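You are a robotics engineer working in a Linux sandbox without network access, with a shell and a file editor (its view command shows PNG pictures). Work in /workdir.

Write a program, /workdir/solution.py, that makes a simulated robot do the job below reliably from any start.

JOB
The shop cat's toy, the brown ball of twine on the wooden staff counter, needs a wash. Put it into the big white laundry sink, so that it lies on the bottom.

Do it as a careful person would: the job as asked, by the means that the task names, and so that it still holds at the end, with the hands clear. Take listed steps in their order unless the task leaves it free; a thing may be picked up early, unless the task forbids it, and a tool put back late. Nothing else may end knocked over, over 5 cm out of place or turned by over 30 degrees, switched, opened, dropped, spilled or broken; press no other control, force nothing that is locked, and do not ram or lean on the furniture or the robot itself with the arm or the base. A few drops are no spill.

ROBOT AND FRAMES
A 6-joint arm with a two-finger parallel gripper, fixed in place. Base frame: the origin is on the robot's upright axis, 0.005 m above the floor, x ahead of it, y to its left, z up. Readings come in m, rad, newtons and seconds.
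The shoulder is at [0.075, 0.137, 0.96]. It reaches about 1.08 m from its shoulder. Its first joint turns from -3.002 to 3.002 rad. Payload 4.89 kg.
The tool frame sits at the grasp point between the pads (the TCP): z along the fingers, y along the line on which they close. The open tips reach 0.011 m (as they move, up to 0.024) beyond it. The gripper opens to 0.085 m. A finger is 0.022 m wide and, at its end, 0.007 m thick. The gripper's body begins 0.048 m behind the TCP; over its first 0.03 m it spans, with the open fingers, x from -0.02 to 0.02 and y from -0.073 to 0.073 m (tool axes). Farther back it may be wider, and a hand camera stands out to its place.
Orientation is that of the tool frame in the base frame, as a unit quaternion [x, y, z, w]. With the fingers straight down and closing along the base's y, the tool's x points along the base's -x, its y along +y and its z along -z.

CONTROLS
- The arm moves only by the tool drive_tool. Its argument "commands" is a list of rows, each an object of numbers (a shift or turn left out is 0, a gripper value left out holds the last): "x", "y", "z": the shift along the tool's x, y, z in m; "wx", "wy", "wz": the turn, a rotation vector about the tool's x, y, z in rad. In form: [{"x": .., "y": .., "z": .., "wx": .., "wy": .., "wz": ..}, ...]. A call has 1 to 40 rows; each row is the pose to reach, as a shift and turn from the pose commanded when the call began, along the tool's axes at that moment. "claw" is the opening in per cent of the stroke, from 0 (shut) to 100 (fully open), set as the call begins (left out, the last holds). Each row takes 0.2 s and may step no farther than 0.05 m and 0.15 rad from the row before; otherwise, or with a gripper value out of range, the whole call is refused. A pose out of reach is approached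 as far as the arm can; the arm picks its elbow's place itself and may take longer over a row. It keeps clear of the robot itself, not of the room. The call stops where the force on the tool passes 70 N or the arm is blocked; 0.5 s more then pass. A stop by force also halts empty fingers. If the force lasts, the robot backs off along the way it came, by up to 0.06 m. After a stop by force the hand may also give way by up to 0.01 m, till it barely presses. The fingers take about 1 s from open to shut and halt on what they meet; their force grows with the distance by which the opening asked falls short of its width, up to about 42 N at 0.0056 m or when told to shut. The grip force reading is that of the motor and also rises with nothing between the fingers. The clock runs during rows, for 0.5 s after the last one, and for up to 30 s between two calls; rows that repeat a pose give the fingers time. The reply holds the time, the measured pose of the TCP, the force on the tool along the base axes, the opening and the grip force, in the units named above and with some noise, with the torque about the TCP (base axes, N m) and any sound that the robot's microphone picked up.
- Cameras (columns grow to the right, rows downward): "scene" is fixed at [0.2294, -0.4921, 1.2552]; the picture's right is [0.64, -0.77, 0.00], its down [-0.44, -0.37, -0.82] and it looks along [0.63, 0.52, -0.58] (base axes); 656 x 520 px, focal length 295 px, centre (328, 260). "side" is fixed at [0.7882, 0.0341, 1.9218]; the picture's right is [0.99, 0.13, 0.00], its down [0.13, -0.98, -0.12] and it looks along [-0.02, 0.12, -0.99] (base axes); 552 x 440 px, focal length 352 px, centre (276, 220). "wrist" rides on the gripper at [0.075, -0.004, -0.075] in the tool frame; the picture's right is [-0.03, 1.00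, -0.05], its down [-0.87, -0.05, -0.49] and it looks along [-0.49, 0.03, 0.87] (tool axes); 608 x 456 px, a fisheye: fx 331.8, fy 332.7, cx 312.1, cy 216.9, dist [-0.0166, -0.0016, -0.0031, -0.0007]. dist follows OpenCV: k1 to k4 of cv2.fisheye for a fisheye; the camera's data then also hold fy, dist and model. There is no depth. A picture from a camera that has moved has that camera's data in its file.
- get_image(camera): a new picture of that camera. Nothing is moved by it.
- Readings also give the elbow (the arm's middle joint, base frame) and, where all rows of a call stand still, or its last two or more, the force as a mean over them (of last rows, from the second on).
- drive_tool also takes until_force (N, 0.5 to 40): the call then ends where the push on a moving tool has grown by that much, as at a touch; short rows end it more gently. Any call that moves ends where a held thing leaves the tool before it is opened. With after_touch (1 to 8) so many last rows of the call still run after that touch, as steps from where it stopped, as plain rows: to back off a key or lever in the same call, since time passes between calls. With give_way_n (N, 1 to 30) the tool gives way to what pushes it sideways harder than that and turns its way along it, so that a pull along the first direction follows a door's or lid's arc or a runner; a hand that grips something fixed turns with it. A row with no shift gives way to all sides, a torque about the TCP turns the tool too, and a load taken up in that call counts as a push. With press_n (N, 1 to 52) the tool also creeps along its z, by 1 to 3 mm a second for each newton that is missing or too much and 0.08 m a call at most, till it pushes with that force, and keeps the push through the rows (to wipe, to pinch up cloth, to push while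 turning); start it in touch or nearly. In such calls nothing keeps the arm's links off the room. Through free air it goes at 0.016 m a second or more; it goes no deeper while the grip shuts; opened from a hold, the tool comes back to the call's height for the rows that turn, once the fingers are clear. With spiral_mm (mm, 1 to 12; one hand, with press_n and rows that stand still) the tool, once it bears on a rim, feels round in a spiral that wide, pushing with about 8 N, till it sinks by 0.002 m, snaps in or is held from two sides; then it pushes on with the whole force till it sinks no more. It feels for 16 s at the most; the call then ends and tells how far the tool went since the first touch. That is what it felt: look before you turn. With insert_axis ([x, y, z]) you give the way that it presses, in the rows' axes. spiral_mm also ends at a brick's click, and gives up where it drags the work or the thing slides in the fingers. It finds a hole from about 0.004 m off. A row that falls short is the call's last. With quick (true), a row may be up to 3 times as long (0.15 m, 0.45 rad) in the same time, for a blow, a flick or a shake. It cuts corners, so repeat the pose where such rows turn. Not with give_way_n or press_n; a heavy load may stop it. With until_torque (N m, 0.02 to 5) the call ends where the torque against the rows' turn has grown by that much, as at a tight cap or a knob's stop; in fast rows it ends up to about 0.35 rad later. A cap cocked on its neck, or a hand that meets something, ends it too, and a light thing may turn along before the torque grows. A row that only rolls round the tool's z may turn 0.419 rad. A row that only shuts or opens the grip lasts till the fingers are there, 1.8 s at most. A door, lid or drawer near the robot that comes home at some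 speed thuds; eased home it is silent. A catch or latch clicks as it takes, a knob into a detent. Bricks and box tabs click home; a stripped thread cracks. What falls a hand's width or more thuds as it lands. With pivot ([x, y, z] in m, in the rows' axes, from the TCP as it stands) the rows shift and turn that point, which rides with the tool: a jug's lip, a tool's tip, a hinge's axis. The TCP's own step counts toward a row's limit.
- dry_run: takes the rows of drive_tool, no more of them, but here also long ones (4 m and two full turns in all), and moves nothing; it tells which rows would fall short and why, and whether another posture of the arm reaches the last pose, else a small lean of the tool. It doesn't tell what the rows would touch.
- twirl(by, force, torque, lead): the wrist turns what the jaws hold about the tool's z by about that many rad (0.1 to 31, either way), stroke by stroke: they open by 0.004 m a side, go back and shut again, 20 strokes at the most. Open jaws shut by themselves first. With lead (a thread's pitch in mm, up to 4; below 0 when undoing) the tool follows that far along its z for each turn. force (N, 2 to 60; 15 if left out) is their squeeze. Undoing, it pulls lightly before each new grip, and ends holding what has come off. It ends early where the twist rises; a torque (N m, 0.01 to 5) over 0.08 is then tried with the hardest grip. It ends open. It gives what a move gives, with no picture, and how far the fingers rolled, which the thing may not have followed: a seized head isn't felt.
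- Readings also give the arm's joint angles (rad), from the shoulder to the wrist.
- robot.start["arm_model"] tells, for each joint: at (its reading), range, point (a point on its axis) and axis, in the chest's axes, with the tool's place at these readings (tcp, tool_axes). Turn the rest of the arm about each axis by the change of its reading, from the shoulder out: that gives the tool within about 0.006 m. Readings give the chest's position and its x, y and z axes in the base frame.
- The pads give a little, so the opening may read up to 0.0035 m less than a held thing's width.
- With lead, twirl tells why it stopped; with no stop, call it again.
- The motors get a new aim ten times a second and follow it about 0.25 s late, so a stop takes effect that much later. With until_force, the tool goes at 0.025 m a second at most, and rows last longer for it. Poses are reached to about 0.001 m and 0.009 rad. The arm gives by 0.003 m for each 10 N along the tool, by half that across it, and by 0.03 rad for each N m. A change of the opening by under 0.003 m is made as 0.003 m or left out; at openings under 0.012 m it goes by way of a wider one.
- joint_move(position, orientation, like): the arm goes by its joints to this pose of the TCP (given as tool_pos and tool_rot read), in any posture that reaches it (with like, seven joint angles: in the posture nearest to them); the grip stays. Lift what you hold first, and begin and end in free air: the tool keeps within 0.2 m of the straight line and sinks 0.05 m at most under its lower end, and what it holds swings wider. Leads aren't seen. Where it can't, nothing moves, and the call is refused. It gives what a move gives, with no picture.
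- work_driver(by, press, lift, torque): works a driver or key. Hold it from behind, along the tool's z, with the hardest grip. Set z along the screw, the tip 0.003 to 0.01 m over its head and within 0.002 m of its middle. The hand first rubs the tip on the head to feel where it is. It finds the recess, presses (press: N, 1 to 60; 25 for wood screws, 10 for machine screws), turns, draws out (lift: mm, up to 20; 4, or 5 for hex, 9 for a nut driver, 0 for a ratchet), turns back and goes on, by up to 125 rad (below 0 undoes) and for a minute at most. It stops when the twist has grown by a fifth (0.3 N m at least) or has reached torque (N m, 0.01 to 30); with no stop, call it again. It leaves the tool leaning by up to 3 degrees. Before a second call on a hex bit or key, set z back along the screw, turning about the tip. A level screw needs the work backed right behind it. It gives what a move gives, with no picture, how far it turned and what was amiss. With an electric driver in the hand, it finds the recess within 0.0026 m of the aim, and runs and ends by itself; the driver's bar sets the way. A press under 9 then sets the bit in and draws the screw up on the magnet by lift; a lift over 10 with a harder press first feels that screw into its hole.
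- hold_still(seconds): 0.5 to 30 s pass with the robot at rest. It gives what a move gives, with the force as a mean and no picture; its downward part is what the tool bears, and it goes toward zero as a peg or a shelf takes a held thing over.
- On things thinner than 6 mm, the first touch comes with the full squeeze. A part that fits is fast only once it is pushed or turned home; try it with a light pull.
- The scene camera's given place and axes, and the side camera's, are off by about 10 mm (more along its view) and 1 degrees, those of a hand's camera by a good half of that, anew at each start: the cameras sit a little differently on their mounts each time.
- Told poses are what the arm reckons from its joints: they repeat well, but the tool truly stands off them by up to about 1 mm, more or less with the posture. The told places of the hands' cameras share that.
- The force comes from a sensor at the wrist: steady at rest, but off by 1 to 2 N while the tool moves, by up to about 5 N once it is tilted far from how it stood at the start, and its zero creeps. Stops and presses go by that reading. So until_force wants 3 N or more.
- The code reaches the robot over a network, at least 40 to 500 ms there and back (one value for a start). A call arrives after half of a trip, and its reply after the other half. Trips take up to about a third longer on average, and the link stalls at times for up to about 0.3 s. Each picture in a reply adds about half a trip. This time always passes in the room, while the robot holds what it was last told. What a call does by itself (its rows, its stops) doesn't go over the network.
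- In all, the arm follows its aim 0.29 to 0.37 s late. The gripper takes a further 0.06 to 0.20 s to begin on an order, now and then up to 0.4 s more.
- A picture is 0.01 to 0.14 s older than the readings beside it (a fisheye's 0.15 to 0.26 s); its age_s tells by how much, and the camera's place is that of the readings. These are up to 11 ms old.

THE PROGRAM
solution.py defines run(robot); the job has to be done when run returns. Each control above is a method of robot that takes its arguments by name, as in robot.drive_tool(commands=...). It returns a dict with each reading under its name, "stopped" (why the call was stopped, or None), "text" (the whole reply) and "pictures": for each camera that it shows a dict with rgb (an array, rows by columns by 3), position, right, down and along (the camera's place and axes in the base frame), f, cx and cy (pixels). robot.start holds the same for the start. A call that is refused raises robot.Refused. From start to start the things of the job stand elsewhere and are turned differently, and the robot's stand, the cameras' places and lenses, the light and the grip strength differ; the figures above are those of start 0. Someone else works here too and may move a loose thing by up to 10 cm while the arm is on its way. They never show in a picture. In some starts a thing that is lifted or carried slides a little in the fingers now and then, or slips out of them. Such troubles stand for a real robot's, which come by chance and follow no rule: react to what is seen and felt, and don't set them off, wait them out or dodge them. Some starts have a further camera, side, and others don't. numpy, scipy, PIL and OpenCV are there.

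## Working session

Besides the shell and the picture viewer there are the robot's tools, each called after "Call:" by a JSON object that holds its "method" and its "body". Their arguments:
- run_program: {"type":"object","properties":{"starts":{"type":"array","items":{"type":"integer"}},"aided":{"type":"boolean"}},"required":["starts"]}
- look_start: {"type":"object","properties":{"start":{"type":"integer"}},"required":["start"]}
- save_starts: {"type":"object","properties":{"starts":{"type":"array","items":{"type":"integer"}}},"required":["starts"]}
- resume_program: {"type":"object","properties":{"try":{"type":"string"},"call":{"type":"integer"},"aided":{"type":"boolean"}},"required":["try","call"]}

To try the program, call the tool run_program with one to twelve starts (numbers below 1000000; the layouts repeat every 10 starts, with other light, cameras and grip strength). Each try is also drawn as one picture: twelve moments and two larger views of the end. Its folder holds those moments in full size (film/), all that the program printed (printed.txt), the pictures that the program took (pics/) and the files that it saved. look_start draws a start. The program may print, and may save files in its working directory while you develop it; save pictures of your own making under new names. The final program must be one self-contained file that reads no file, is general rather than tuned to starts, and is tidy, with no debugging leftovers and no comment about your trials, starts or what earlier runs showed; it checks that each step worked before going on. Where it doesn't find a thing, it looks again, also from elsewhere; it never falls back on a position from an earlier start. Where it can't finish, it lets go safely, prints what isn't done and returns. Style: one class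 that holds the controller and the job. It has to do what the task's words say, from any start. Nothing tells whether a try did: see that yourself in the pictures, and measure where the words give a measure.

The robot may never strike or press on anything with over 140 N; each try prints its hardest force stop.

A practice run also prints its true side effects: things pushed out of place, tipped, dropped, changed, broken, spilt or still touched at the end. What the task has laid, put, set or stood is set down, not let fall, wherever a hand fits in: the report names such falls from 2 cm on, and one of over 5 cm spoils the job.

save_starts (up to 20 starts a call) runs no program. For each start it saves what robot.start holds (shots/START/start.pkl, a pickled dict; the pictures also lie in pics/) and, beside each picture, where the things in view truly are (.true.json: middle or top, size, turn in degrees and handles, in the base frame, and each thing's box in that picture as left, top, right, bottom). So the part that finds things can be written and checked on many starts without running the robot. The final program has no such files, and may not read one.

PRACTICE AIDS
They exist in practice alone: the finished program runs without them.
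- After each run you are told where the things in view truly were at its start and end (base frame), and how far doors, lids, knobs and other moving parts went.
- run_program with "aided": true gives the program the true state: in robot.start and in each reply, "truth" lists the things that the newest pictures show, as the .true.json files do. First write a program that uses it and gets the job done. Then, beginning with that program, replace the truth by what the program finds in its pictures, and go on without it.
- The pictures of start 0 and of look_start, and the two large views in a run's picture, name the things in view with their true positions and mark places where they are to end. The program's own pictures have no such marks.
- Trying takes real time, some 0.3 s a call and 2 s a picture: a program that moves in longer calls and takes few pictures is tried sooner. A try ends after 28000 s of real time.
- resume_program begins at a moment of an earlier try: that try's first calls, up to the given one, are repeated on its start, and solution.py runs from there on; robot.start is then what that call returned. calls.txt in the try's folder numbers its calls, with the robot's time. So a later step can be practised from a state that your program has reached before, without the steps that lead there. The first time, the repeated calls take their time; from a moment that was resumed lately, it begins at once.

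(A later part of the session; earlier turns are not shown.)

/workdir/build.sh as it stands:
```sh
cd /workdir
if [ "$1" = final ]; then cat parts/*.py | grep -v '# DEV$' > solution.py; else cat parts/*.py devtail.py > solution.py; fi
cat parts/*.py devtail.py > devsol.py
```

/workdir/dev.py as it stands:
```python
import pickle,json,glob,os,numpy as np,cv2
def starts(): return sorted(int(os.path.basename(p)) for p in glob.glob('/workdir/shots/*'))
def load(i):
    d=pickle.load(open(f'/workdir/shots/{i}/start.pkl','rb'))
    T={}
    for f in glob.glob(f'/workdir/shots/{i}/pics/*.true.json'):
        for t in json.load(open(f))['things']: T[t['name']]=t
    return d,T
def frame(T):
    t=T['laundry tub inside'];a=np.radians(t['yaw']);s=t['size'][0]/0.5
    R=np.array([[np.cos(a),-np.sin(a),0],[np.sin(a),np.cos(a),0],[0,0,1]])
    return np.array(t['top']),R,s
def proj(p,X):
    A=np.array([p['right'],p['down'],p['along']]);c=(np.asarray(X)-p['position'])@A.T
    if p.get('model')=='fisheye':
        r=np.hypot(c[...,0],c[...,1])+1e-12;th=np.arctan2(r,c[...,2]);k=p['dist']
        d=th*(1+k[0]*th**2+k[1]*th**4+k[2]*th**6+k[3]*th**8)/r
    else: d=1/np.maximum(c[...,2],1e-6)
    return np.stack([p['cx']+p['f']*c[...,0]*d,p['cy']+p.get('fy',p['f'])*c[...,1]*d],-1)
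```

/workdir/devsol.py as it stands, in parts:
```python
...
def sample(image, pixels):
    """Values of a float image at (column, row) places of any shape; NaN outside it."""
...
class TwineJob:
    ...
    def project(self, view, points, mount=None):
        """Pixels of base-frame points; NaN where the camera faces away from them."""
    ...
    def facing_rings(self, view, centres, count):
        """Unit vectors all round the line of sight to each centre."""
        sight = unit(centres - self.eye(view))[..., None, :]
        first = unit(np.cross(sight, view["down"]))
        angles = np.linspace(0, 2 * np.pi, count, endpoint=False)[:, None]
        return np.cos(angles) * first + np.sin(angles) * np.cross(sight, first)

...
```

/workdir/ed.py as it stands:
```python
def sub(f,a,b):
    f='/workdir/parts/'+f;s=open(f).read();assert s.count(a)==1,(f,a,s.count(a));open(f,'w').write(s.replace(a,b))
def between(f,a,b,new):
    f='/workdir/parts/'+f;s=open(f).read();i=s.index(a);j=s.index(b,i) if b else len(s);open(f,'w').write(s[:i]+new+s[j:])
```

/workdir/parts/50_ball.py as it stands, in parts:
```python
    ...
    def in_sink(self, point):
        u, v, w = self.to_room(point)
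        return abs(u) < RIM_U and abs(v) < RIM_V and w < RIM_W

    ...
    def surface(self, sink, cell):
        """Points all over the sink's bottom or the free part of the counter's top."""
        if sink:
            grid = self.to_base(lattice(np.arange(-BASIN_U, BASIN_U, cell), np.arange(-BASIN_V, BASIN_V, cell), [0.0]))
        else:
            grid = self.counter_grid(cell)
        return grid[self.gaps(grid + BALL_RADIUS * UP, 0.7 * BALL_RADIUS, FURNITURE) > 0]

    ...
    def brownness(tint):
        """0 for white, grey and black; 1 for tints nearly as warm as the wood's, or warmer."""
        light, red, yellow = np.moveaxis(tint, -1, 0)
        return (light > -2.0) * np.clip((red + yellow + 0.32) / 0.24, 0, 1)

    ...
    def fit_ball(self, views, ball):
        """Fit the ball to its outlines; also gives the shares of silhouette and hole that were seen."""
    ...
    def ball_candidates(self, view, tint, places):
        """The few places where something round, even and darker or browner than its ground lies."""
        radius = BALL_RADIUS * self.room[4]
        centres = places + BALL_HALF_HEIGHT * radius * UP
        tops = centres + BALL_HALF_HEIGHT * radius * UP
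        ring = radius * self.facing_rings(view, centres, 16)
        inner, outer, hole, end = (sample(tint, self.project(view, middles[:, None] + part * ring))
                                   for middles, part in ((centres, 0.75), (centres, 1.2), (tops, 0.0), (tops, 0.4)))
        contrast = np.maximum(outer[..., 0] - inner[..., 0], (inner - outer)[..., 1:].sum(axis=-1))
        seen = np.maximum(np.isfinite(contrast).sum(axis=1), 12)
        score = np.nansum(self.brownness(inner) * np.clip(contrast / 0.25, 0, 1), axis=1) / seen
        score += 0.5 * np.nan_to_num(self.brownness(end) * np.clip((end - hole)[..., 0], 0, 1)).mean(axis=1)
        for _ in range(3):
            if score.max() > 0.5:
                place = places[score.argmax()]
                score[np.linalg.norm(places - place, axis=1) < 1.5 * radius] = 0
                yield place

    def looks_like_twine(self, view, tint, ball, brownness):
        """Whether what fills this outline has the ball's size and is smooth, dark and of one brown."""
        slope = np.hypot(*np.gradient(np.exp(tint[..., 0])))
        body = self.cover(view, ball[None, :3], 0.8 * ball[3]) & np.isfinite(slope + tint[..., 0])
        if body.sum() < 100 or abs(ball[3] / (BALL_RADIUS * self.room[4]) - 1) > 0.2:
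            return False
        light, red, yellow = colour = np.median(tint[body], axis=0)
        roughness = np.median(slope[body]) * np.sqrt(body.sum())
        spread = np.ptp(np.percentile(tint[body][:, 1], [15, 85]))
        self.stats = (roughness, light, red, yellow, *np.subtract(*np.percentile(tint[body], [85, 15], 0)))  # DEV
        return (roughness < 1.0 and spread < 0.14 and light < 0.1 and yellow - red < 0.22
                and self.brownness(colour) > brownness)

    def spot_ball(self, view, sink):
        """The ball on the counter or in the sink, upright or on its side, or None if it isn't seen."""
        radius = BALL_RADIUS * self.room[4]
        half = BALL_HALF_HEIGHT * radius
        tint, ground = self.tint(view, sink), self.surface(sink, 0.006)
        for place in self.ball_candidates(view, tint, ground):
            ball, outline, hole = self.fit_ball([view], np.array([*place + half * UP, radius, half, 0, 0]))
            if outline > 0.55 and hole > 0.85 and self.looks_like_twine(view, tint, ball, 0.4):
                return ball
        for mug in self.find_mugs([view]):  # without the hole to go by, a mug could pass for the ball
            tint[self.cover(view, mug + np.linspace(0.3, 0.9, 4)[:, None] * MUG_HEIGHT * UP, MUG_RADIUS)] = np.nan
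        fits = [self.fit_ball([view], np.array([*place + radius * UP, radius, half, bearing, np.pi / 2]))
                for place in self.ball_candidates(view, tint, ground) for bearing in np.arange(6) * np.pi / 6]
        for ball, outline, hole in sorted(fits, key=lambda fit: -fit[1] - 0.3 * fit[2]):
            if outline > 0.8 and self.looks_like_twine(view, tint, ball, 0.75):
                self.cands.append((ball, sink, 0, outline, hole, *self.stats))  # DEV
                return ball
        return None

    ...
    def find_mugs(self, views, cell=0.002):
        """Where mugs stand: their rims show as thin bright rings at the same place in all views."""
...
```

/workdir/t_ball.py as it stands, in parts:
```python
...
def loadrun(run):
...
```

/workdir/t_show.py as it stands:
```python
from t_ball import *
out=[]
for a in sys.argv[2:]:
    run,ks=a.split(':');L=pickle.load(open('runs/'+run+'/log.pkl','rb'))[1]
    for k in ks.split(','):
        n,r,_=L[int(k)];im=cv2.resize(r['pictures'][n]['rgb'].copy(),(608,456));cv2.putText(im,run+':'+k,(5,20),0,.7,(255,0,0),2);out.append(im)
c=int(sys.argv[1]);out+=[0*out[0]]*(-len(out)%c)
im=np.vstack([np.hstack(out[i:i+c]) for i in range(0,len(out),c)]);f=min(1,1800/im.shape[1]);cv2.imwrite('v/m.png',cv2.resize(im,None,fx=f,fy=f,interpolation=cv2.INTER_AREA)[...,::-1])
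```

```bash
cd /workdir && cat parts/80_job.py; cat t_cand.py; cat devtail.py; ls runs
```

```text
    # ---------------------------------------------------------------------- job

    def grasp_options(self, ball, neighbours, short):
        """Grasps across the ball's girth, `short` of its middle: the way down, its first posture, a cost."""
        yaw, pitch, bank, rise = lattice(np.radians(np.arange(0, 360, 10)), np.radians(np.arange(-70, 71, 5)),
                                         np.radians([0, -12, 12]), [0.0, 0.007]).reshape(-1, 4).T
        axes = Rotation.from_euler("ZXY", np.column_stack([yaw, bank, np.pi + pitch])).as_matrix()
        fingers = axes[..., 2]
        grasp = ball[:3] + rise[:, None] * UP - short * fingers
        near, lifted = grasp - STANDOFF * fingers, grasp + 0.02 * UP - 0.008 * fingers
        hover = near * [1, 1, 0] + (self.to_base([0, 0, COUNTER_TOP])[2] + HOVER) * UP
        way = np.hstack([np.linspace(hover, near, 4, axis=1), np.linspace(near, grasp, 5, axis=1)[:, 1:],
                         np.linspace(lifted, hover, 3, endpoint=False, axis=1)])
        joints = self.solve_joints(way, axes[:, None])
        usable = np.flatnonzero(self.within_range(joints).all(axis=1) & (np.ptp(joints[..., 5], axis=1) < 1))
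        things = cKDTree(neighbours)
        tips, body, loose = np.full((3, len(usable)), np.inf)
        for postures in joints[usable].transpose(1, 0, 2):
            centres, radii = self.spheres(postures)
            gaps = self.gaps(centres, radii, FURNITURE)
            tips = np.minimum(tips, gaps[:, :len(FINGERTIPS)].min(axis=1))
            body = np.minimum(body, gaps[:, len(FINGERTIPS):].min(axis=1))
            loose = np.minimum(loose, (things.query(centres, distance_upper_bound=0.1)[0] - radii).min(axis=1))
        carried = things.query(np.linspace(lifted, hover, 6)[:, usable] + ball[:3] - grasp[usable])[0].min(axis=0)
        cost = (np.abs(pitch) + 2 * np.abs(bank) + 40 * rise + self.strain(joints).max(axis=1)
                + 0.03 * np.abs(joints[:, 0, 5] - self.solve_joints(*self.pose())[5])
                + sum(np.abs(axes[..., 1] @ closing) > 0.9 for closing in self.bumps))[usable]
        cost += (20 * shortfall(body, 0.03) + 25 * shortfall(loose, 0.025) + 150 * shortfall(loose, 0.008)
                 + 100 * shortfall(carried, ball[3]))
        cost[(tips < 0.005) | (body < 0.008) | (loose < -0.004)] = np.inf
        if len(cost): k = cost.argmin(); self.best = (cost[k], *np.degrees([yaw[usable][k], pitch[usable][k], bank[usable][k]]), rise[usable][k], short, tips[k], body[k], loose[k], carried[k] - ball[3], joints[usable][k, 7, 2]); self.note('grasp', np.array(self.best))  # DEV
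        return np.stack([hover, near, grasp, lifted], axis=1)[usable], joints[usable, 0], cost

    def pick_up(self, ball, views, strict):
        """Take the ball off the counter. If `strict`, any change among its neighbours calls it off."""
        mugs, sponge = self.find_mugs(views), self.find_sponge(ball, views)
        neighbours = self.outer_points(mugs, sponge, views)
        for short in (0.0, 0.005, 0.009, 0.013, 0.016):  # at the end of its reach the arm uses its fingertips
            ways, joints, cost = self.grasp_options(ball, neighbours, short)
            if np.isfinite(cost).any():
                break
        hover, near, grasp, lifted = ways[self.go_to_best(joints, cost)]
        shift = np.zeros(3)
        for target in (near, grasp):
            view = self.take_view()
            seen, outline, hole = self.fit_ball([view], ball)
            self.note('check', seen[:3] - ball[:3], outline, hole, len(mugs), len(sponge))  # DEV
            if outline + hole > 0.6 and np.linalg.norm(seen[:3] - ball[:3]) < 0.008:
                views = views + [view]
                shift = self.fit_ball(views[-3:], ball)[0][:3] - ball[:3]
            elif target is grasp or self.in_view(view, ball):
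                raise RuntimeError("the ball is no longer where it was")
            if strict and self.newcomer(ball, np.vstack([mugs, sponge]), view):
                raise RuntimeError("something beside the ball has moved")
            self.way_out = [near + shift, hover] if target is grasp else [hover]
            if not self.slide(target + shift, step=0.01, until_force=5):
                self.bumps.append(self.pose()[1][:, 1])
                raise RuntimeError("the hand met something on its way down")
        self.set_claw(0)
        self.held = (ball, self.pose())
        self.check_grip()
        self.way_out = [lifted + shift, hover]
        self.back_out()
        self.check_grip()

    def in_view(self, view, ball):
        outline = self.ball_outlines(view, ball)["ball"][0]
        return np.isfinite(sample(view["colour"], self.project(view, outline))).mean() > 0.9

    def gripping(self):
        """Whether the fingers stand as far apart as the squeezed ball keeps them."""
        return self.held is not None and self.state["opening"] > self.held[0][3] and self.state["grasp_force"] > 8

    def check_grip(self):
        if not self.gripping():
            raise RuntimeError("the ball isn't in the fingers")

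    def place_options(self):
        """Places on the flat of the sink's bottom: the TCP there and above, that posture, and a cost."""
        ball, (taken_at, taken_axes) = self.held
        u, v, yaw, pitch = lattice(np.arange(-0.15, 0.16, 0.05), np.arange(-0.12, 0.13, 0.03),
                                   np.radians(np.arange(0, 360, 20)),
                                   np.radians(np.arange(-40, 51, 10))).reshape(-1, 4).T
        axes = Rotation.from_euler("ZY", np.column_stack([yaw, np.pi + pitch])).as_matrix()
        tilt = np.arccos(np.clip(axes[:, 2] @ taken_axes[2], -1, 1))
        down = self.to_base(np.column_stack([u, v, 0 * u])) + ball[4] * UP + axes @ ((taken_at - ball[:3]) @ taken_axes)
        above = down + (RIM_W * self.room[4] + 0.08) * UP
        joints = self.solve_joints(np.linspace(above, down, 8, axis=1), axes[:, None])
        usable = np.flatnonzero(self.within_range(joints).all(axis=1) & (tilt < 1.0)
                                & (np.hypot(u - DRAIN[0], v - DRAIN[1]) > DRAIN_FLANGE + 1.1 * BALL_RADIUS))
        gap = np.min([self.gaps(*self.spheres(postures), FURNITURE[1:]).min(axis=1)
                      for postures in joints[usable].transpose(1, 0, 2)], axis=0)
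        bottom = self.gaps(*self.spheres(joints[usable, -1]), FURNITURE[:1])[:, len(FINGERTIPS):].min(axis=1)
        cost = (tilt + 3 * np.maximum(tilt - 0.55, 0) + np.hypot(u, v) + self.strain(joints).max(axis=1)
                + 0.05 * np.abs(joints[:, 0, 5] - self.solve_joints(*self.pose())[5]))[usable]
        cost += 30 * shortfall(gap, 0.035) + 60 * shortfall(gap, 0.02)
        cost[(gap < 0.008) | (bottom < 0.012)] = np.inf
        k = cost.argmin(); self.bestp = (cost[k], np.degrees(tilt[usable][k]), gap[k]); self.note('place', u[usable][k], v[usable][k], np.degrees([pitch[usable][k], tilt[usable][k]]), 'gap', gap[k], bottom[k], joints[usable][k, -1])  # DEV
        return np.stack([above, down], axis=1)[usable], joints[usable, 0], cost

    def set_down(self, spot):
        """Lower the ball until it touches the ground near `spot`, and let go."""
        self.check_arrival(self.slide(spot + 0.055 * UP))
        for _ in range(3):  # a touch well above the spot counts only if it repeats
            self.check_grip()
            if self.slide(spot - 0.025 * UP, step=0.003, until_force=4):
                raise RuntimeError("there was nothing to set the ball down on")
            if self.pose()[0][2] - spot[2] < 0.012:
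                break
        self.note('release', self.pose()[0] - spot)  # DEV
        self.release()

    def release(self):
        self.set_claw(100)
        if self.state["opening"] < STROKE - 0.004:
            raise RuntimeError("the fingers didn't open")
        self.held = None

    def put_in_sink(self):
        spots, joints, cost = self.place_options()
        above, down = spots[self.go_to_best(joints, cost)]
        self.check_grip()
        self.way_out = [above]
        self.set_down(down)
        self.back_out()

    def put_back(self):
        """Set a ball that can't be delivered down where it was taken."""
        _, (spot, axes) = self.held
        hover = spot + (HOVER - BALL_RADIUS) * UP - STANDOFF * axes[:, 2] * [1, 1, 0]
        self.back_out()
        self.go_to_best(self.solve_joints(hover, axes)[None], [0.0])
        self.way_out = [hover]
        self.set_down(spot)

    def find_ball(self):
        """Search the sink and the counter, beginning with the one that the hand is over."""
        over_sink = self.to_room(self.pose()[0])[0] > -RIM_U
        found = self.survey(over_sink) or self.survey(not over_sink)
        if not found:
            raise LookupError("the ball is seen neither on the counter nor in the sink")
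        return found

    def attempt(self, strict):
        """Take the job up where it stands. Tells whether the ball was seen on the sink's bottom."""
        if self.held and not self.gripping():
            self.release()
        self.back_out()
        if not self.calibrated:
            self.find_room()
        if not self.held:
            ball, views = self.find_ball()
            self.note('ball', ball, ball=ball)  # DEV
            if self.in_sink(ball[:3]):
                return True
            self.pick_up(ball, views, strict)
        self.put_in_sink()
        return self.in_sink(self.find_ball()[0][:3])

    def run(self):
        failures = (RuntimeError, self.robot.Refused)
        trouble = "it is still on the counter"
        for number in range(ATTEMPTS):
            try:
                if self.attempt(strict=number < ATTEMPTS // 2):
                    print("Done: the ball of twine lies on the bottom of the sink.")
                    return
            except LookupError as error:
                trouble = error
                break
            except failures as error:
                trouble = error
                print(f"A step failed: {error}.")
        try:
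            if self.gripping():
                self.put_back()
            self.back_out()
        except failures as error:
            print(f"The hand couldn't be freed: {error}.")
        print(f"Not done: the ball of twine wasn't brought to the bottom of the sink; {trouble}.")


def run(robot):
    TwineJob(robot).run()
from t_ball import *
from multiprocessing import Pool
NEG=bool(os.environ.get("NEG"))
def one(run):
    J,V,TT=loadrun(run);rows=[]
    for k,(v,T) in enumerate(zip(V,TT)):
        if v['name']!='wrist' or v['state']['opening']<.08: continue
        J.cands=[];t=time.time();tb=T.get("ball of twine");b=J.spot_ball(v,bool(tb and J.in_sink(np.array(tb["centre"]))) != NEG);t=time.time()-t;tb=T.get('ball of twine')
        c=np.array(tb['centre']) if tb else np.full(3,9.)
        vis=tb and np.isfinite(S.sample(v['colour'],J.project(v,J.ball_outlines(v,np.r_[c,.035,.027,0,0])['ball'][0]))).mean()
        rows.append((run[5:],k,t,vis or 0,np.linalg.norm(c-v['position']),None if b is None else np.linalg.norm(b[:3]-c),[(np.linalg.norm(x[0][:3]-c),x[0][6],*x[1:],*J.to_room(x[0][:3])[:2]) for x in J.cands]))
    return rows
if __name__=='__main__':
    cv2.setNumThreads(1)
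    runs=sys.argv[1:] or [os.path.dirname(p) for p in sorted(glob.glob('runs/00[3-9]*/log.pkl'))]
    R=sum(Pool(2).map(one,runs,1),[]);pickle.dump(R,open('cands.pkl','wb'))
    print('views',len(R),'time',np.mean([r[2] for r in R]),max(r[2] for r in R))
    for r in R:
        if r[5] is None and r[3]>.8 and not NEG or r[5] is not None and r[5]>.008: print(r[0],r[1],'vis %.2f dist %.2f'%r[3:5],r[5] and round(r[5],3),*[np.round(np.array(c[1:],float),2) for c in r[6]])


import pickle, time
np.set_printoptions(precision=4, suppress=True, linewidth=200, legacy='1.25')
class Dev(TwineJob):
    lines = []; cands = []
    true = None; MUGT = 0.15
    def note(self, *a, ball=None):
        if ball is not None and self.true: a += ('ERR', ball[:3] - self.true['centre'], 2 * ball[3:5] - self.true['size'][1:])
        self.lines.append(' '.join(str(round(x, 4) if isinstance(x, float) else x) for x in a))
class Tap:
    def __init__(self, robot): self.r = robot; self.start = robot.start; self.Refused = robot.Refused; self.log = []
    def __getattr__(self, name):
        def call(**k):
            r = getattr(self.r, name)(**k); j = self.job
            if name == 'get_image':
                self.log.append((k['camera'], r, j.state))
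                for t in r.get('truth', []):
                    if t['name'].startswith('ball'): j.true = t
                j.note('pic', len(self.log) - 1, j.true and (j.true['centre'], j.true['tilt']))
            elif name == 'drive_tool':
                j.note('drive', len(k['commands']), {a: b for a, b in k.items() if a != 'commands'}, *[r[a] for a in ('t', 'tool_pos', 'contact_force', 'opening', 'grasp_force')], (r['stopped'] or '')[:110])
            return r
        return call
def run(robot):
    tap = Tap(robot); tap.job = job = Dev(tap); job.lines = []
    try: job.run()
    finally:
        open('notes.txt', 'w').write('\n'.join(job.lines) + '\n')
        pickle.dump((robot.start, tap.log, job.room, job.mount), open('log.pkl', 'wb'))
003_start0
003_start3
004_start1
004_start4
004_start6
004_start7
005_start10
005_start11
005_start12
005_start13
005_start14
005_start15
005_start16
005_start17
005_start18
005_start19
005_start3
005_start8
006_start20
006_start21
006_start22
006_start23
006_start24
006_start25
006_start26
006_start27
006_start28
006_start29
006_start30
006_start37
007_start23
008_start40
008_start41
008_start42
008_start43
008_start44
008_start45
008_start46
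008_start47
008_start48
008_start49
009_start44
010_start44
011_start0
012_start0
```

```bash
cd /workdir && export OMP_NUM_THREADS=1 OPENBLAS_NUM_THREADS=1 && cat t_ball.py | head -40 && cat ed.py && cat > t_dbg2.py <<'E'
from t_ball import *
for a in sys.argv[1:]:
    run,k=a.split(':');k=int(k)
    J,V,TT=loadrun('runs/'+run);v=V[k];tb=TT[k]['ball of twine'];c=np.array(tb['centre'])
    sink=bool(J.in_sink(c))
    tint=J.tint(v,sink);places=J.surface(sink,.006)
    radius = S.BALL_RADIUS * J.room[4]
    centres = places + S.BALL_HALF_HEIGHT * radius * S.UP
    tops = centres + S.BALL_HALF_HEIGHT * radius * S.UP
    ring = radius * J.facing_rings(v, centres, 16)
    inner, outer, hole, end = (S.sample(tint, J.project(v, middles[:, None] + part * ring)) for middles, part in ((centres, 0.75), (centres, 1.2), (tops, 0.0), (tops, 0.4)))
    contrast = np.maximum(outer[..., 0] - inner[..., 0], (inner - outer)[..., 1:].sum(axis=-1))
    seen = np.maximum(np.isfinite(contrast).sum(axis=1), 12)
    s1 = np.nansum(J.brownness(inner) * np.clip(contrast / 0.25, 0, 1), axis=1) / seen
    s2 = 0.5 * np.nan_to_num(J.brownness(end) * np.clip((end - hole)[..., 0], 0, 1)).mean(axis=1)
    d=np.linalg.norm((places-c)[:,:2],axis=1);near=np.flatnonzero(d<.012);i=near[(s1+s2)[near].argmax()]
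    print(a,'tilt',tb['tilt'],'score',s1[i],s2[i],'best elsewhere',(s1+s2)[d>.05].max(),'brown',np.nanmean(J.brownness(inner[i])),'tint',np.nanmedian(inner[i],0))
    J.stats=None
    for lean,b in ([(0,0)] if tb['tilt']<30 or tb['tilt']>150 else [(np.pi/2,b) for b in np.arange(6)*np.pi/6]):
        ball,o,h=J.fit_ball([v],np.array([*places[i]+(radius if lean else .78*radius)*S.UP,radius,.78*radius,b,lean]))
        print('   ',np.round([np.linalg.norm(ball[:3]-c),o,h],3),J.looks_like_twine(v,tint,ball,.4),J.stats and np.round(J.stats,2))
E
python3 t_dbg2.py 005_start19:3 006_start29:4 008_start49:4 008_start40:13 008_start40:15
```

```text
import sys,types,time
from dev import *
import devsol as S
def things(r):
    T={}
    for i,t in enumerate(r.get('truth',[])):
        t=dict(t)
        if t['name']=='mug':
            a=np.radians(t['yaw']);d=np.subtract(t['handles'][0],t['centre'])*[1,1,0];d/=np.linalg.norm(d);t['dir']=d;t['centre']=t['centre']-d*(t['size'][0]-t['size'][1])/2;t['name']+=str(i)
        if t['name']=='sponge': t['size']=[.1,.1,.03]
        T[t['name']]=t
    return T
def loadrun(run):
    L=pickle.load(open(run+'/log.pkl','rb'));st,log=L[:2]
    J=S.Dev(types.SimpleNamespace(start=st));J.lines=[]
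    V0=[J.make_view(c,st) for c in J.mount];V=[];TT=[]
    for n,r,state in log:
        J.state=state;V.append(J.make_view(n,r));V[-1]['state']=state;TT.append(things(r))
    if len(L)>2: J.room,J.mount=L[2:]
    else:
        o,R,s=frame({t['name']:t for t in st['truth']});tr=np.r_[o,np.arctan2(R[1,0],R[0,0]),s]
        J.room,J.mount,_=J.fit_room(V0+V[:2],tr,(14,8,8,4,2.5,2));print('room err',J.room-tr,J.mount['wrist'])
    return J,V,TT
if __name__=='__main__':
  for run in sys.argv[1:]:
    J,V,TT=loadrun(run)
    for k,(v,T) in enumerate(zip(V,TT)):
        if v['name']!='wrist' or v['state']['opening']<.08: continue
        J.lines=[];t=time.time();b=J.spot_ball(v);t=time.time()-t;tb=T.get('ball of twine')
        print(k,round(t,1),None if b is None else (b[:3]-tb['centre'],2*b[3:5]-tb['size'][1:],b[6]) if tb else b,*J.lines)
def sub(f,a,b):
    f='/workdir/parts/'+f;s=open(f).read();assert s.count(a)==1,(f,a,s.count(a));open(f,'w').write(s.replace(a,b))
def between(f,a,b,new):
    f='/workdir/parts/'+f;s=open(f).read();i=s.index(a);j=s.index(b,i) if b else len(s);open(f,'w').write(s[:i]+new+s[j:])
005_start19:3 tilt 0 score 0.6867468357086182 0.21443644 best elsewhere 0.9821794033050537 brown 0.7895975 tint [-1.0571  0.0119  0.0573]
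    [0.002 0.917 1.   ] True [ 0.17 -0.83 -0.04 -0.13  0.78  0.1   0.29]
006_start29:4 tilt 0 score 0.6639127731323242 0.16971947 best elsewhere 0.90153968334198 brown 0.74934316 tint [-1.0318  0.0268  0.0333]
    [0.003 0.889 1.   ] True [ 0.2  -0.82 -0.02 -0.15  0.8   0.11  0.33]
008_start49:4 tilt 0 score 0.6857091188430786 0.2084594 best elsewhere 1.0187496542930603 brown 0.77669847 tint [-1.0312  0.0178  0.0366]
    [0.004 0.972 1.   ] True [ 0.26 -0.75 -0.05 -0.12  0.78  0.12  0.26]
008_start40:13 tilt 79 score 0.8515217900276184 0.018418359 best elsewhere 0.8376640677452087 brown 1.0 tint [-0.5928  0.0322  0.0673]
    [0.002 1.    0.5  ] True [ 0.4  -0.56  0.03  0.04  0.39  0.05  0.14]
    [0.002 0.833 0.   ] True [ 0.41 -0.56  0.03  0.04  0.4   0.06  0.14]
    [0.003 0.889 0.   ] True [ 0.4  -0.55  0.03  0.04  0.38  0.05  0.14]
    [0.003 0.889 0.   ] True [ 0.39 -0.55  0.03  0.04  0.37  0.05  0.14]
    [0.003 0.833 0.   ] True [ 0.39 -0.55  0.03  0.04  0.37  0.05  0.14]
    [0.002 1.    0.5  ] True [ 0.4  -0.56  0.03  0.04  0.39  0.05  0.14]
008_start40:15 tilt 79 score 0.8480133414268494 0.013798111 best elsewhere 0.929826632142067 brown 1.0 tint [-0.5927  0.0207  0.0746]
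    [0.001 1.    0.5  ] True [ 0.35 -0.55  0.01  0.06  0.31  0.04  0.12]
    [0.002 0.861 0.25 ] True [ 0.34 -0.54  0.01  0.05  0.3   0.04  0.12]
    [0.001 0.889 0.   ] True [ 0.35 -0.55  0.01  0.06  0.32  0.04  0.12]
    [0.001 0.917 0.   ] True [ 0.34 -0.55  0.01  0.05  0.31  0.04  0.12]
    [0.002 0.944 0.312] True [ 0.34 -0.54  0.01  0.05  0.3   0.04  0.12]
    [0.001 0.972 0.312] True [ 0.35 -0.55  0.01  0.06  0.31  0.04  0.12]
```

```bash
cd /workdir && export OMP_NUM_THREADS=1 OPENBLAS_NUM_THREADS=1 && cat >> t_dbg2.py <<'E'
    for p in J.ball_candidates(v,tint,places):
        j=np.linalg.norm(places-p,axis=1).argmin()
        ball,o,h=J.fit_ball([v],np.array([*p+.78*radius*S.UP,radius,.78*radius,0,0]))
        print('  cand',np.round((p-c)[:2],3),round(s1[j],2),round(s2[j],2),np.round([np.linalg.norm(ball[:3]-c),o,h],3),J.project(v,p))
    print('  mugs',J.find_mugs([v])-c)
E
python3 t_dbg2.py 005_start19:3 006_start29:4 008_start49:4 008_start40:13 008_start40:15 | grep -v '^    \['; python3 t_show.py 3 005_start19:3 006_start29:4 008_start40:13
```

```text
005_start19:3 tilt 0 score 0.6867468357086182 0.21443644 best elsewhere 0.9821794033050537 brown 0.7895975 tint [-1.0571  0.0119  0.0573]
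  cand [0.124 0.301] 0.54 0.44 [0.324 0.5   0.875] [132.2199 121.8793]
  cand [0.115 0.013] 0.54 0.43 [0.115 0.333 0.625] [298.7133  89.1596]
  cand [ 0.017 -0.024] 0.84 0.06 [0.029 0.694 0.25 ] [346.7115 201.9469]
  mugs []
006_start29:4 tilt 0 score 0.6639127731323242 0.16971947 best elsewhere 0.90153968334198 brown 0.74934316 tint [-1.0318  0.0268  0.0333]
  cand [ 0.009 -0.04 ] 0.84 0.08 [0.04  0.667 0.   ] [352.6244 203.6311]
  cand [0.172 0.355] 0.5 0.4 [0.403 0.611 0.812] [150.4365 107.728 ]
  cand [0.115 0.006] 0.49 0.35 [0.118 0.444 0.5  ] [310.2065 113.1172]
  mugs []
008_start49:4 tilt 0 score 0.6857091188430786 0.2084594 best elsewhere 1.0187496542930603 brown 0.77669847 tint [-1.0312  0.0178  0.0366]
  cand [0.124 0.301] 0.6 0.42 [0.318 0.417 0.875] [134.5613 126.8616]
  cand [ 0.021 -0.028] 0.92 0.04 [0.03  0.583 0.312] [344.3188 199.8297]
  cand [0.115 0.013] 0.54 0.39 [0.115 0.389 0.5  ] [294.4387  95.0372]
  mugs []
008_start40:13 tilt 79 score 0.8515217900276184 0.018418359 best elsewhere 0.8376640677452087 brown 1.0 tint [-0.5928  0.0322  0.0673]
  cand [ 0.024 -0.015] 0.77 0.36 [0.027 0.667 0.312] [346.6511 181.1503]
  cand [-0.108 -0.122] 0.53 0.31 [0.161 0.389 0.562] [515.5892 263.7099]
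  cand [ 0.135 -0.085] 0.4 0.38 [0.151 0.472 0.312] [339.2595  40.4542]
  mugs [[ 0.0811  0.0364 -0.0343]
 [ 0.1239 -0.0733 -0.0343]]
008_start40:15 tilt 79 score 0.8480133414268494 0.013798111 best elsewhere 0.929826632142067 brown 1.0 tint [-0.5927  0.0207  0.0746]
  cand [0.086 0.055] 0.86 0.07 [0.11  0.833 0.   ] [282.7065 139.581 ]
  cand [ 0.146 -0.092] 0.79 0.11 [0.179 0.694 0.   ] [422.823   78.0682]
  cand [-0.003  0.003] 0.85 0.01 [0.007 0.917 0.   ] [333.2034 225.9504]
  mugs [[ 0.1237 -0.0753 -0.0343]
 [ 0.0811  0.0364 -0.0343]]
```

View /workdir/v/m.png

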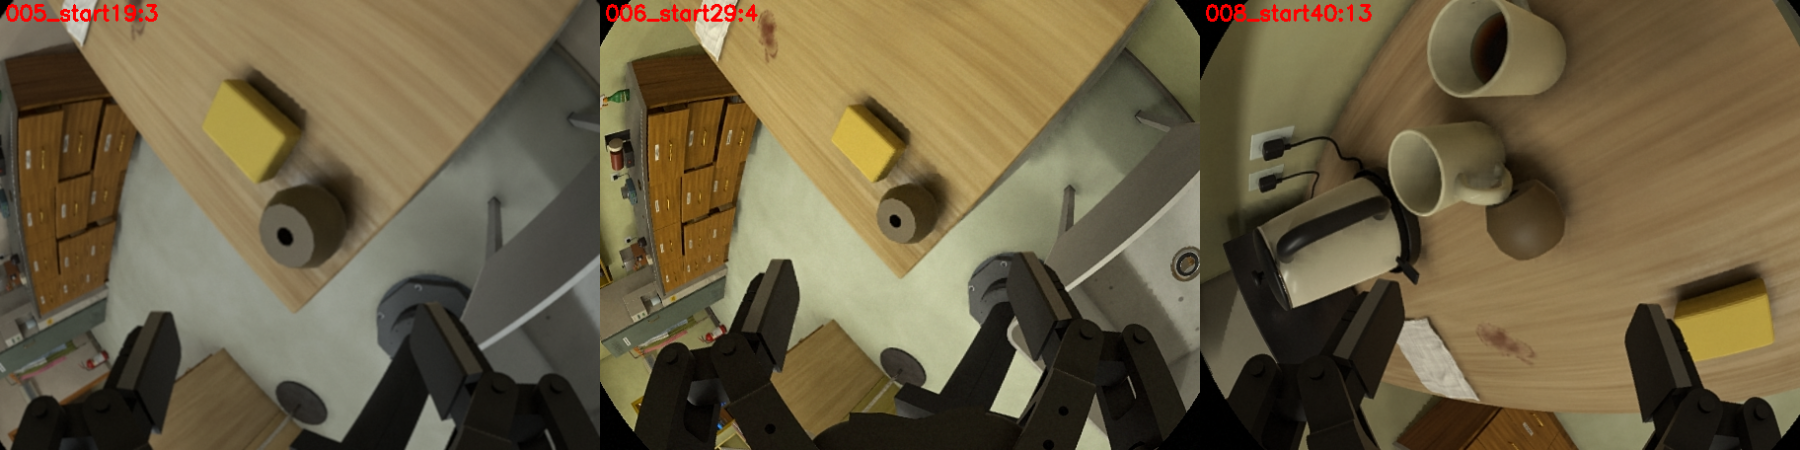

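```bash
cd /workdir && export OMP_NUM_THREADS=1 OPENBLAS_NUM_THREADS=1 && python3 - <<'E'
from ed import *
between('50_ball.py','        score += 0.5 * np.nan_to_num(self.brownness(end)','    def looks_like_twine','''        score += 0.5 * np.clip(np.nan_to_num(end - hole)[..., 0].min(axis=1), 0, 1)
        peaks = score >= score[cKDTree(places).query(places, 21)[1]].max(axis=1, initial=0.5)
        return places[peaks][np.argsort(-score[peaks])[:6]]

''')
sub('50_ball.py','''        return (roughness < 1.0 and spread < 0.14 and light < 0.1 and yellow - red < 0.22
                and self.brownness(colour) > brownness)''','''        if not (holed or light < -0.15 and red < 0.12 and self.brownness(colour) > 0.75):
            return False
        return roughness < 1.0 and spread < 0.14 and light < 0.1 and yellow - red < 0.22 and self.brownness(colour) > 0.4''')
sub('50_ball.py','def looks_like_twine(self, view, tint, ball, brownness):','def looks_like_twine(self, view, tint, ball, holed):')
sub('50_ball.py','ball, 0.4):','ball, holed=True):')
sub('50_ball.py','ball, 0.75):','ball, holed=False):')
E
sh build.sh; time python3 t_cand.py runs/00[34568]_*
```

```text
room err [-0.0002 -0.0013 -0.0022  0.0045  0.0019] [ 0.0021  0.0053 -0.0005  0.0046 -0.0085 -0.0036]
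room err [-0.001   0.0001 -0.004   0.0023  0.0033] [-0.0035 -0.0004 -0.0007  0.0051  0.0037  0.0057]
views 474 time 0.41901563390900814 2.8296663761138916
004_start1 2 vis 0.61 dist 0.36 0.32 [ 1.57  0.    0.    0.81  0.    0.92 -0.42  0.02  0.03  0.55  0.11  0.15 -0.6   0.16]
004_start4 4 vis 0.67 dist 0.53 0.351 [ 1.57  0.    0.    0.81  0.    0.65 -0.65  0.02  0.03  0.4   0.06  0.08 -0.62  0.16]
004_start4 5 vis 1.00 dist 0.86 0.021 [ 1.57  0.    0.    1.    0.5   0.43 -0.74  0.05  0.14  0.53  0.06  0.2  -0.58 -0.21]
004_start4 14 vis 1.00 dist 0.80 None
005_start11 1 vis 0.64 dist 0.37 0.027 [ 1.57  0.    0.    0.92  0.    0.71 -0.58  0.02 -0.    0.48  0.04  0.08 -0.47 -0.09]
005_start11 5 vis 1.00 dist 0.15 0.02 [ 1.57  0.    0.    0.81  0.5   0.43 -0.78  0.01  0.01  0.41  0.05  0.09 -0.46 -0.12]
005_start8 0 vis 1.00 dist 0.85 0.009
006_start21 1 vis 0.64 dist 0.37 0.322 [ 1.57  0.    0.    0.81  0.12  0.79 -0.38  0.02  0.01  0.52  0.08  0.17 -0.6   0.16]
006_start21 6 vis 1.00 dist 0.15 0.011 [ 1.57  0.    0.    0.86  0.    0.37 -0.81  0.03  0.06  0.36  0.03  0.09 -0.47 -0.11]
006_start28 0 vis 1.00 dist 0.77 0.009
008_start40 6 vis 0.86 dist 0.19 0.01 [ 1.57  0.    0.    0.81  0.    0.31 -0.53  0.04  0.1   0.5   0.04  0.08 -0.74  0.01]
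008_start41 12 vis 1.00 dist 0.16 0.009 [ 1.57  0.    0.    0.83  0.    0.34 -0.88  0.02 -0.01  0.41  0.04  0.09 -0.47 -0.11]
008_start46 22 vis 1.00 dist 0.86 None
008_start49 11 vis 1.00 dist 0.16 0.387
real	1m53.123s
user	3m28.997s
sys	0m5.486s
```

```bash
cd /workdir && export OMP_NUM_THREADS=1 OPENBLAS_NUM_THREADS=1 && python3 t_dbg2.py 008_start49:11 004_start1:2 004_start4:4 | grep -v '^    \['; python3 t_show.py 3 008_start49:11 004_start1:2 004_start4:4; python3 - <<'E'
import pickle,numpy as np
np.set_printoptions(precision=2,suppress=True,linewidth=200)
R=pickle.load(open('/workdir/cands.pkl','rb'))
for r in R:
    if r[6] and r[5]<.008: print(r[0],r[1],np.array(r[6][0][1:],float))
E
```

```text
008_start49:11 tilt 80 score 0.7469006776809692 0.03021771 best elsewhere 0.7429753243923187 brown 1.0 tint [-0.6027 -0.0123  0.0375]
  cand [ 0.003 -0.002] 0.75 0.03 [0.008 0.972 0.   ] [277.6363 256.3388]
  cand [0.076 0.051] 0.74 0.0 [0.096 0.444 0.   ] [385.8352 329.6007]
  cand [-0.03  -0.004] 0.2 0.34 [0.031 0.194 0.562] [257.2488 202.8514]
  cand [0.258 0.275] 0.59 0.09 [0.387 0.667 0.938] [570.1285 375.9468]
  cand [0.288 0.255] 0.53 0.22 [0.396 0.5   0.875] [552.9677 397.503 ]
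  cand [0.056 0.037] 0.66 0.0 [0.084 0.306 0.   ] [361.947 311.81 ]
  mugs []
004_start1:2 tilt 0 score 0.7766207853953043 0.17972825 best elsewhere 0.8238489031791687 brown 1.0 tint [-0.6804  0.0056  0.0957]
  cand [0.02  0.003] 0.93 0.0 [0.018 0.528 0.   ] [202.3182 308.9419]
  cand [-0.007  0.102] 0.73 0.0 [0.109 0.694 0.   ] [184.5763 235.3008]
  cand [0.306 0.124] 0.72 0.0 [0.326 0.722 0.438] [384.5903 238.2067]
  cand [-0.005  0.135] 0.69 0.0 [0.122 0.694 0.   ] [187.8368 214.9304]
  cand [-0.117 -0.008] 0.63 0.02 [0.113 0.472 0.   ] [ 91.9533 308.0555]
  cand [ 0.051 -0.018] 0.63 0.09 [0.06  0.306 0.   ] [228.4518 327.0072]
  mugs [[ 0.2588  0.1722 -0.0337]
 [ 0.3256  0.2833 -0.0337]]
004_start4:4 tilt 0 score 0.9948485692342123 0.0 best elsewhere 0.9413938224315643 brown 0.99484855 tint [-1.0747  0.0515  0.1793]
  cand [ 0.008 -0.017] 1.0 0.0 [0.003 0.694 0.   ] [252.9657 325.9576]
  cand [ 0.25  -0.141] 0.85 0.05 [0.292 0.972 0.   ] [312.5725 166.6129]
  cand [ 0.081 -0.072] 0.8 0.0 [0.105 0.778 0.   ] [275.7336 286.8504]
  cand [ 0.347 -0.18 ] 0.75 0.01 [0.394 0.583 0.   ] [335.4786  93.8552]
  cand [ 0.251 -0.229] 0.72 0.01 [0.338 0.583 0.   ] [371.0102 157.3744]
  cand [ 0.256 -0.249] 0.57 0.3 [0.36  0.389 0.375] [386.0234 151.9048]
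  mugs [[ 0.3367 -0.1493 -0.0286]
 [ 0.2389 -0.1935 -0.0286]]
003_start3 7 [ 1.57  0.    0.    1.    0.    0.27 -0.9  -0.    0.03  0.14  0.04  0.05 -0.54  0.22]
004_start7 4 [ 1.57  0.    0.    0.94  0.5   0.57 -0.62  0.01  0.14  0.5   0.07  0.17 -0.64  0.  ]
008_start40 12 [ 1.57  0.    0.    1.    0.38  0.35 -0.53  0.01  0.06  0.2   0.05  0.13 -0.73  0.04]
008_start40 13 [ 1.57  0.    0.    1.    0.5   0.4  -0.56  0.03  0.04  0.39  0.05  0.14 -0.73  0.04]
008_start40 14 [ 1.57  0.    0.    1.    0.12  0.43 -0.52  0.03  0.06  0.42  0.06  0.15 -0.73  0.04]
008_start40 15 [ 1.57  0.    0.    1.    0.5   0.35 -0.55  0.01  0.06  0.31  0.04  0.12 -0.73  0.04]
008_start40 16 [ 1.57  0.    0.    0.97  0.56  0.32 -0.63  0.01  0.05  0.29  0.04  0.12 -0.73  0.04]
008_start40 17 [ 1.57  0.    0.    0.92  0.38  0.3  -0.86  0.02  0.08  0.16  0.03  0.06 -0.73  0.04]
008_start40 18 [ 1.57  1.    0.    0.97  0.38  0.22 -1.15  0.04  0.07  0.35  0.04  0.04 -0.11 -0.13]
008_start40 19 [ 1.57  1.    0.    1.    0.5   0.23 -1.09  0.03  0.08  0.4   0.04  0.06 -0.11 -0.12]
008_start42 8 [ 1.57  1.    0.    1.    0.5   0.19 -1.39 -0.01  0.02  0.55  0.06  0.15 -0.08 -0.18]
008_start42 9 [ 1.57  1.    0.    1.    0.19  0.13 -1.19 -0.    0.05  0.2   0.03  0.04 -0.08 -0.18]
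008_start46 8 [ 1.57  1.    0.    0.97  0.5   0.23 -1.51 -0.03  0.11  0.68  0.07  0.18 -0.2  -0.18]
008_start46 9 [ 1.57  1.    0.    1.    0.19  0.17 -1.2  -0.03  0.1   0.61  0.05  0.1  -0.2  -0.18]
008_start46 10 [ 1.57  1.    0.    1.    0.38  0.19 -1.21 -0.02  0.13  0.39  0.03  0.04 -0.2  -0.18]
008_start46 11 [ 1.57  1.    0.    1.    0.    0.18 -1.25 -0.03  0.11  0.53  0.04  0.09 -0.2  -0.18]
008_start46 12 [ 1.57  1.    0.    1.    0.44  0.18 -1.2  -0.02  0.13  0.37  0.03  0.04 -0.2  -0.18]
008_start46 13 [ 1.57  1.    0.    1.    0.19  0.16 -1.23 -0.03  0.12  0.54  0.05  0.08 -0.2  -0.18]
008_start46 14 [ 1.57  1.    0.    1.    0.38  0.19 -1.23 -0.02  0.13  0.41  0.03  0.04 -0.2  -0.18]
008_start46 15 [ 1.57  1.    0.    1.    0.    0.15 -1.23 -0.03  0.11  0.55  0.04  0.09 -0.2  -0.18]
008_start46 16 [ 1.57  1.    0.    0.97  0.5   0.21 -1.26 -0.02  0.13  0.5   0.03  0.07 -0.2  -0.18]
008_start46 17 [ 1.57  1.    0.    1.    0.12  0.17 -1.25 -0.03  0.11  0.56  0.04  0.12 -0.2  -0.18]
008_start46 18 [ 1.57  1.    0.    1.    0.25  0.18 -1.21 -0.02  0.13  0.41  0.03  0.04 -0.2  -0.18]
008_start46 19 [ 1.57  1.    0.    1.    0.25  0.17 -1.29 -0.03  0.11  0.63  0.06  0.14 -0.2  -0.18]
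008_start46 20 [ 1.57  1.    0.    1.    0.38  0.18 -1.3  -0.03  0.11  0.62  0.05  0.13 -0.2  -0.18]
008_start48 6 [ 1.57  0.    0.    0.94  0.19  0.31 -1.13  0.02 -0.05  0.44  0.05  0.08 -0.66 -0.02]
008_start49 7 [ 1.57  0.    0.    0.83  0.    0.4  -0.67 -0.01  0.02  0.5   0.06  0.13 -0.48 -0.15]
008_start49 8 [ 1.57  0.    0.    1.    0.    0.34 -0.63 -0.02  0.02  0.3   0.05  0.15 -0.48 -0.15]
008_start49 9 [ 1.57  0.    0.    1.    0.94  0.4  -0.56 -0.02  0.02  0.3   0.04  0.1  -0.48 -0.15]
008_start49 10 [ 1.57  0.    0.    1.    0.88  0.5  -0.44 -0.02  0.01  0.29  0.04  0.12 -0.48 -0.15]
008_start49 12 [ 1.57  1.    0.    1.    0.62  0.33 -0.71 -0.01  0.06  0.2   0.04  0.11 -0.15  0.  ]
008_start49 13 [ 1.57  1.    0.    1.    1.    0.32 -0.76 -0.01  0.04  0.33  0.03  0.08 -0.15  0.  ]
```

View /workdir/v/m.png

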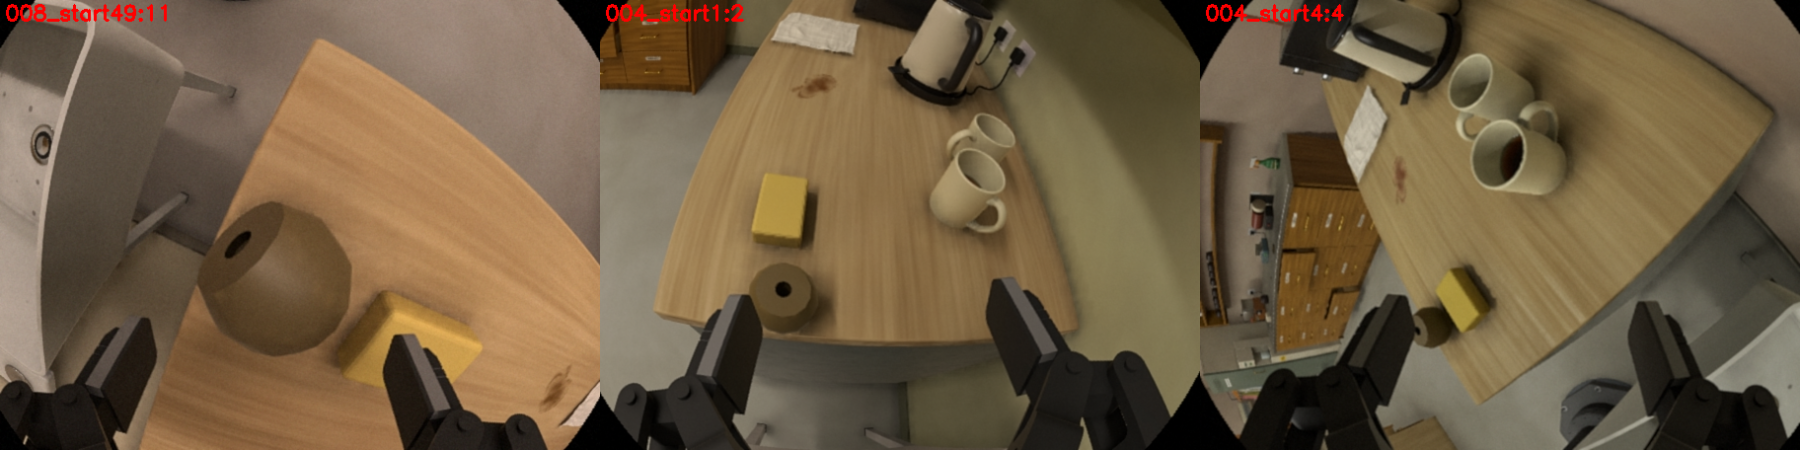

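```bash
cd /workdir && export OMP_NUM_THREADS=1 OPENBLAS_NUM_THREADS=1 && python3 - <<'E'
from ed import *
sub('50_ball.py','np.clip(np.nan_to_num(end - hole)[..., 0].min(axis=1), 0, 1)','np.clip(np.nan_to_num(np.fmin.reduce((end - hole)[..., 0], axis=1)), 0, 1)')
sub('50_ball.py','if outline > 0.8 and','if outline > 0.87 and')
sub('50_ball.py','''ball, holed=True):
''','''ball, holed=True):
                self.cands.append((ball, sink, 0, outline, hole, *self.stats))  # DEV
''')
E
sh build.sh; time python3 t_cand.py runs/00[34568]_*; python3 - <<'E'
import pickle,numpy as np
np.set_printoptions(precision=2,suppress=True,linewidth=200)
R=pickle.load(open('/workdir/cands.pkl','rb'))
for lean in (0,1):
  for sink in (0,1):
    A=np.array([r[6][0][1:] for r in R if r[6] and r[5]<.008 and bool(r[6][0][1])==lean and r[6][0][2]==sink],float)
    print(lean,sink,len(A));print(np.percentile(A[:,3:12],[0,2,10,50,90,98,100],axis=0))
E
```

```text
room err [-0.0002 -0.0013 -0.0022  0.0045  0.0019] [ 0.0021  0.0053 -0.0005  0.0046 -0.0085 -0.0036]
room err [-0.001   0.0001 -0.004   0.0023  0.0033] [-0.0035 -0.0004 -0.0007  0.0051  0.0037  0.0057]
views 474 time 0.4037393205779514 2.9558589458465576
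004_start4 5 vis 1.00 dist 0.86 0.021 [ 1.57  0.    0.    1.    0.5   0.43 -0.74  0.05  0.14  0.53  0.06  0.2  -0.58 -0.21]
004_start4 14 vis 1.00 dist 0.80 None
005_start11 5 vis 1.00 dist 0.15 None
005_start8 0 vis 1.00 dist 0.85 0.009 [ 0.    0.    0.    1.    0.88  0.44 -0.67  0.05  0.03  0.44  0.06  0.11 -0.67 -0.02]
006_start21 6 vis 1.00 dist 0.15 None
006_start28 0 vis 1.00 dist 0.77 0.009 [ 0.    0.    0.    1.    1.    0.44 -0.68  0.04  0.07  0.41  0.04  0.12 -0.66 -0.02]
008_start40 6 vis 0.86 dist 0.19 None
008_start41 12 vis 1.00 dist 0.16 None
008_start46 22 vis 1.00 dist 0.86 None
008_start49 11 vis 1.00 dist 0.16 0.387 [ 0.    0.    0.    0.67  0.94  0.61 -0.    0.   -0.    0.33  0.07  0.1  -0.87 -0.13]
0 0 320
[[ 0.58  0.94  0.13 -0.95 -0.06 -0.15  0.05  0.01  0.03]
 [ 0.69  1.    0.15 -0.84 -0.05 -0.13  0.09  0.02  0.03]
 [ 0.89  1.    0.17 -0.74 -0.03 -0.09  0.13  0.02  0.04]
 [ 1.    1.    0.25 -0.57  0.01  0.01  0.27  0.03  0.07]
 [ 1.    1.    0.41 -0.41  0.04  0.1   0.53  0.07  0.16]
 [ 1.    1.    0.54 -0.3   0.07  0.16  0.74  0.1   0.29]
 [ 1.    1.    0.7  -0.17  0.09  0.18  0.81  0.12  0.38]]
0 1 65
[[ 0.58  1.    0.16 -1.32 -0.06 -0.1   0.13  0.01  0.02]
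 [ 0.82  1.    0.18 -1.31 -0.05 -0.09  0.15  0.01  0.02]
 [ 1.    1.    0.19 -1.16 -0.04 -0.04  0.2   0.01  0.03]
 [ 1.    1.    0.26 -0.67 -0.01  0.04  0.33  0.02  0.05]
 [ 1.    1.    0.42 -0.55  0.02  0.11  0.45  0.03  0.07]
 [ 1.    1.    0.56 -0.11  0.03  0.13  0.65  0.04  0.08]
 [ 1.    1.    0.73 -0.04  0.03  0.17  0.83  0.05  0.1 ]]
1 0 12
[[ 0.92  0.    0.27 -1.13 -0.02 -0.05  0.14  0.03  0.05]
 [ 0.92  0.    0.28 -1.08 -0.02 -0.04  0.15  0.03  0.05]
 [ 0.94  0.01  0.3  -0.9  -0.02  0.01  0.16  0.04  0.07]
 [ 1.    0.44  0.35 -0.59  0.01  0.05  0.3   0.05  0.12]
 [ 1.    0.84  0.49 -0.52  0.03  0.08  0.44  0.06  0.15]
 [ 1.    0.92  0.55 -0.46  0.03  0.12  0.49  0.07  0.17]
 [ 1.    0.94  0.57 -0.44  0.03  0.14  0.5   0.07  0.17]]
1 1 19
[[ 0.97  0.    0.13 -1.51 -0.03  0.02  0.2   0.03  0.04]
 [ 0.97  0.    0.14 -1.46 -0.03  0.03  0.2   0.03  0.04]
 [ 0.97  0.1   0.16 -1.32 -0.03  0.05  0.3   0.03  0.04]
 [ 1.    0.38  0.18 -1.23 -0.02  0.11  0.5   0.04  0.08]
 [ 1.    0.52  0.25 -1.02  0.    0.13  0.62  0.06  0.14]
 [ 1.    0.87  0.33 -0.72  0.04  0.13  0.66  0.07  0.17]
 [ 1.    1.    0.33 -0.71  0.04  0.13  0.68  0.07  0.18]]
real	1m49.435s
user	3m21.967s
sys	0m5.070s
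```

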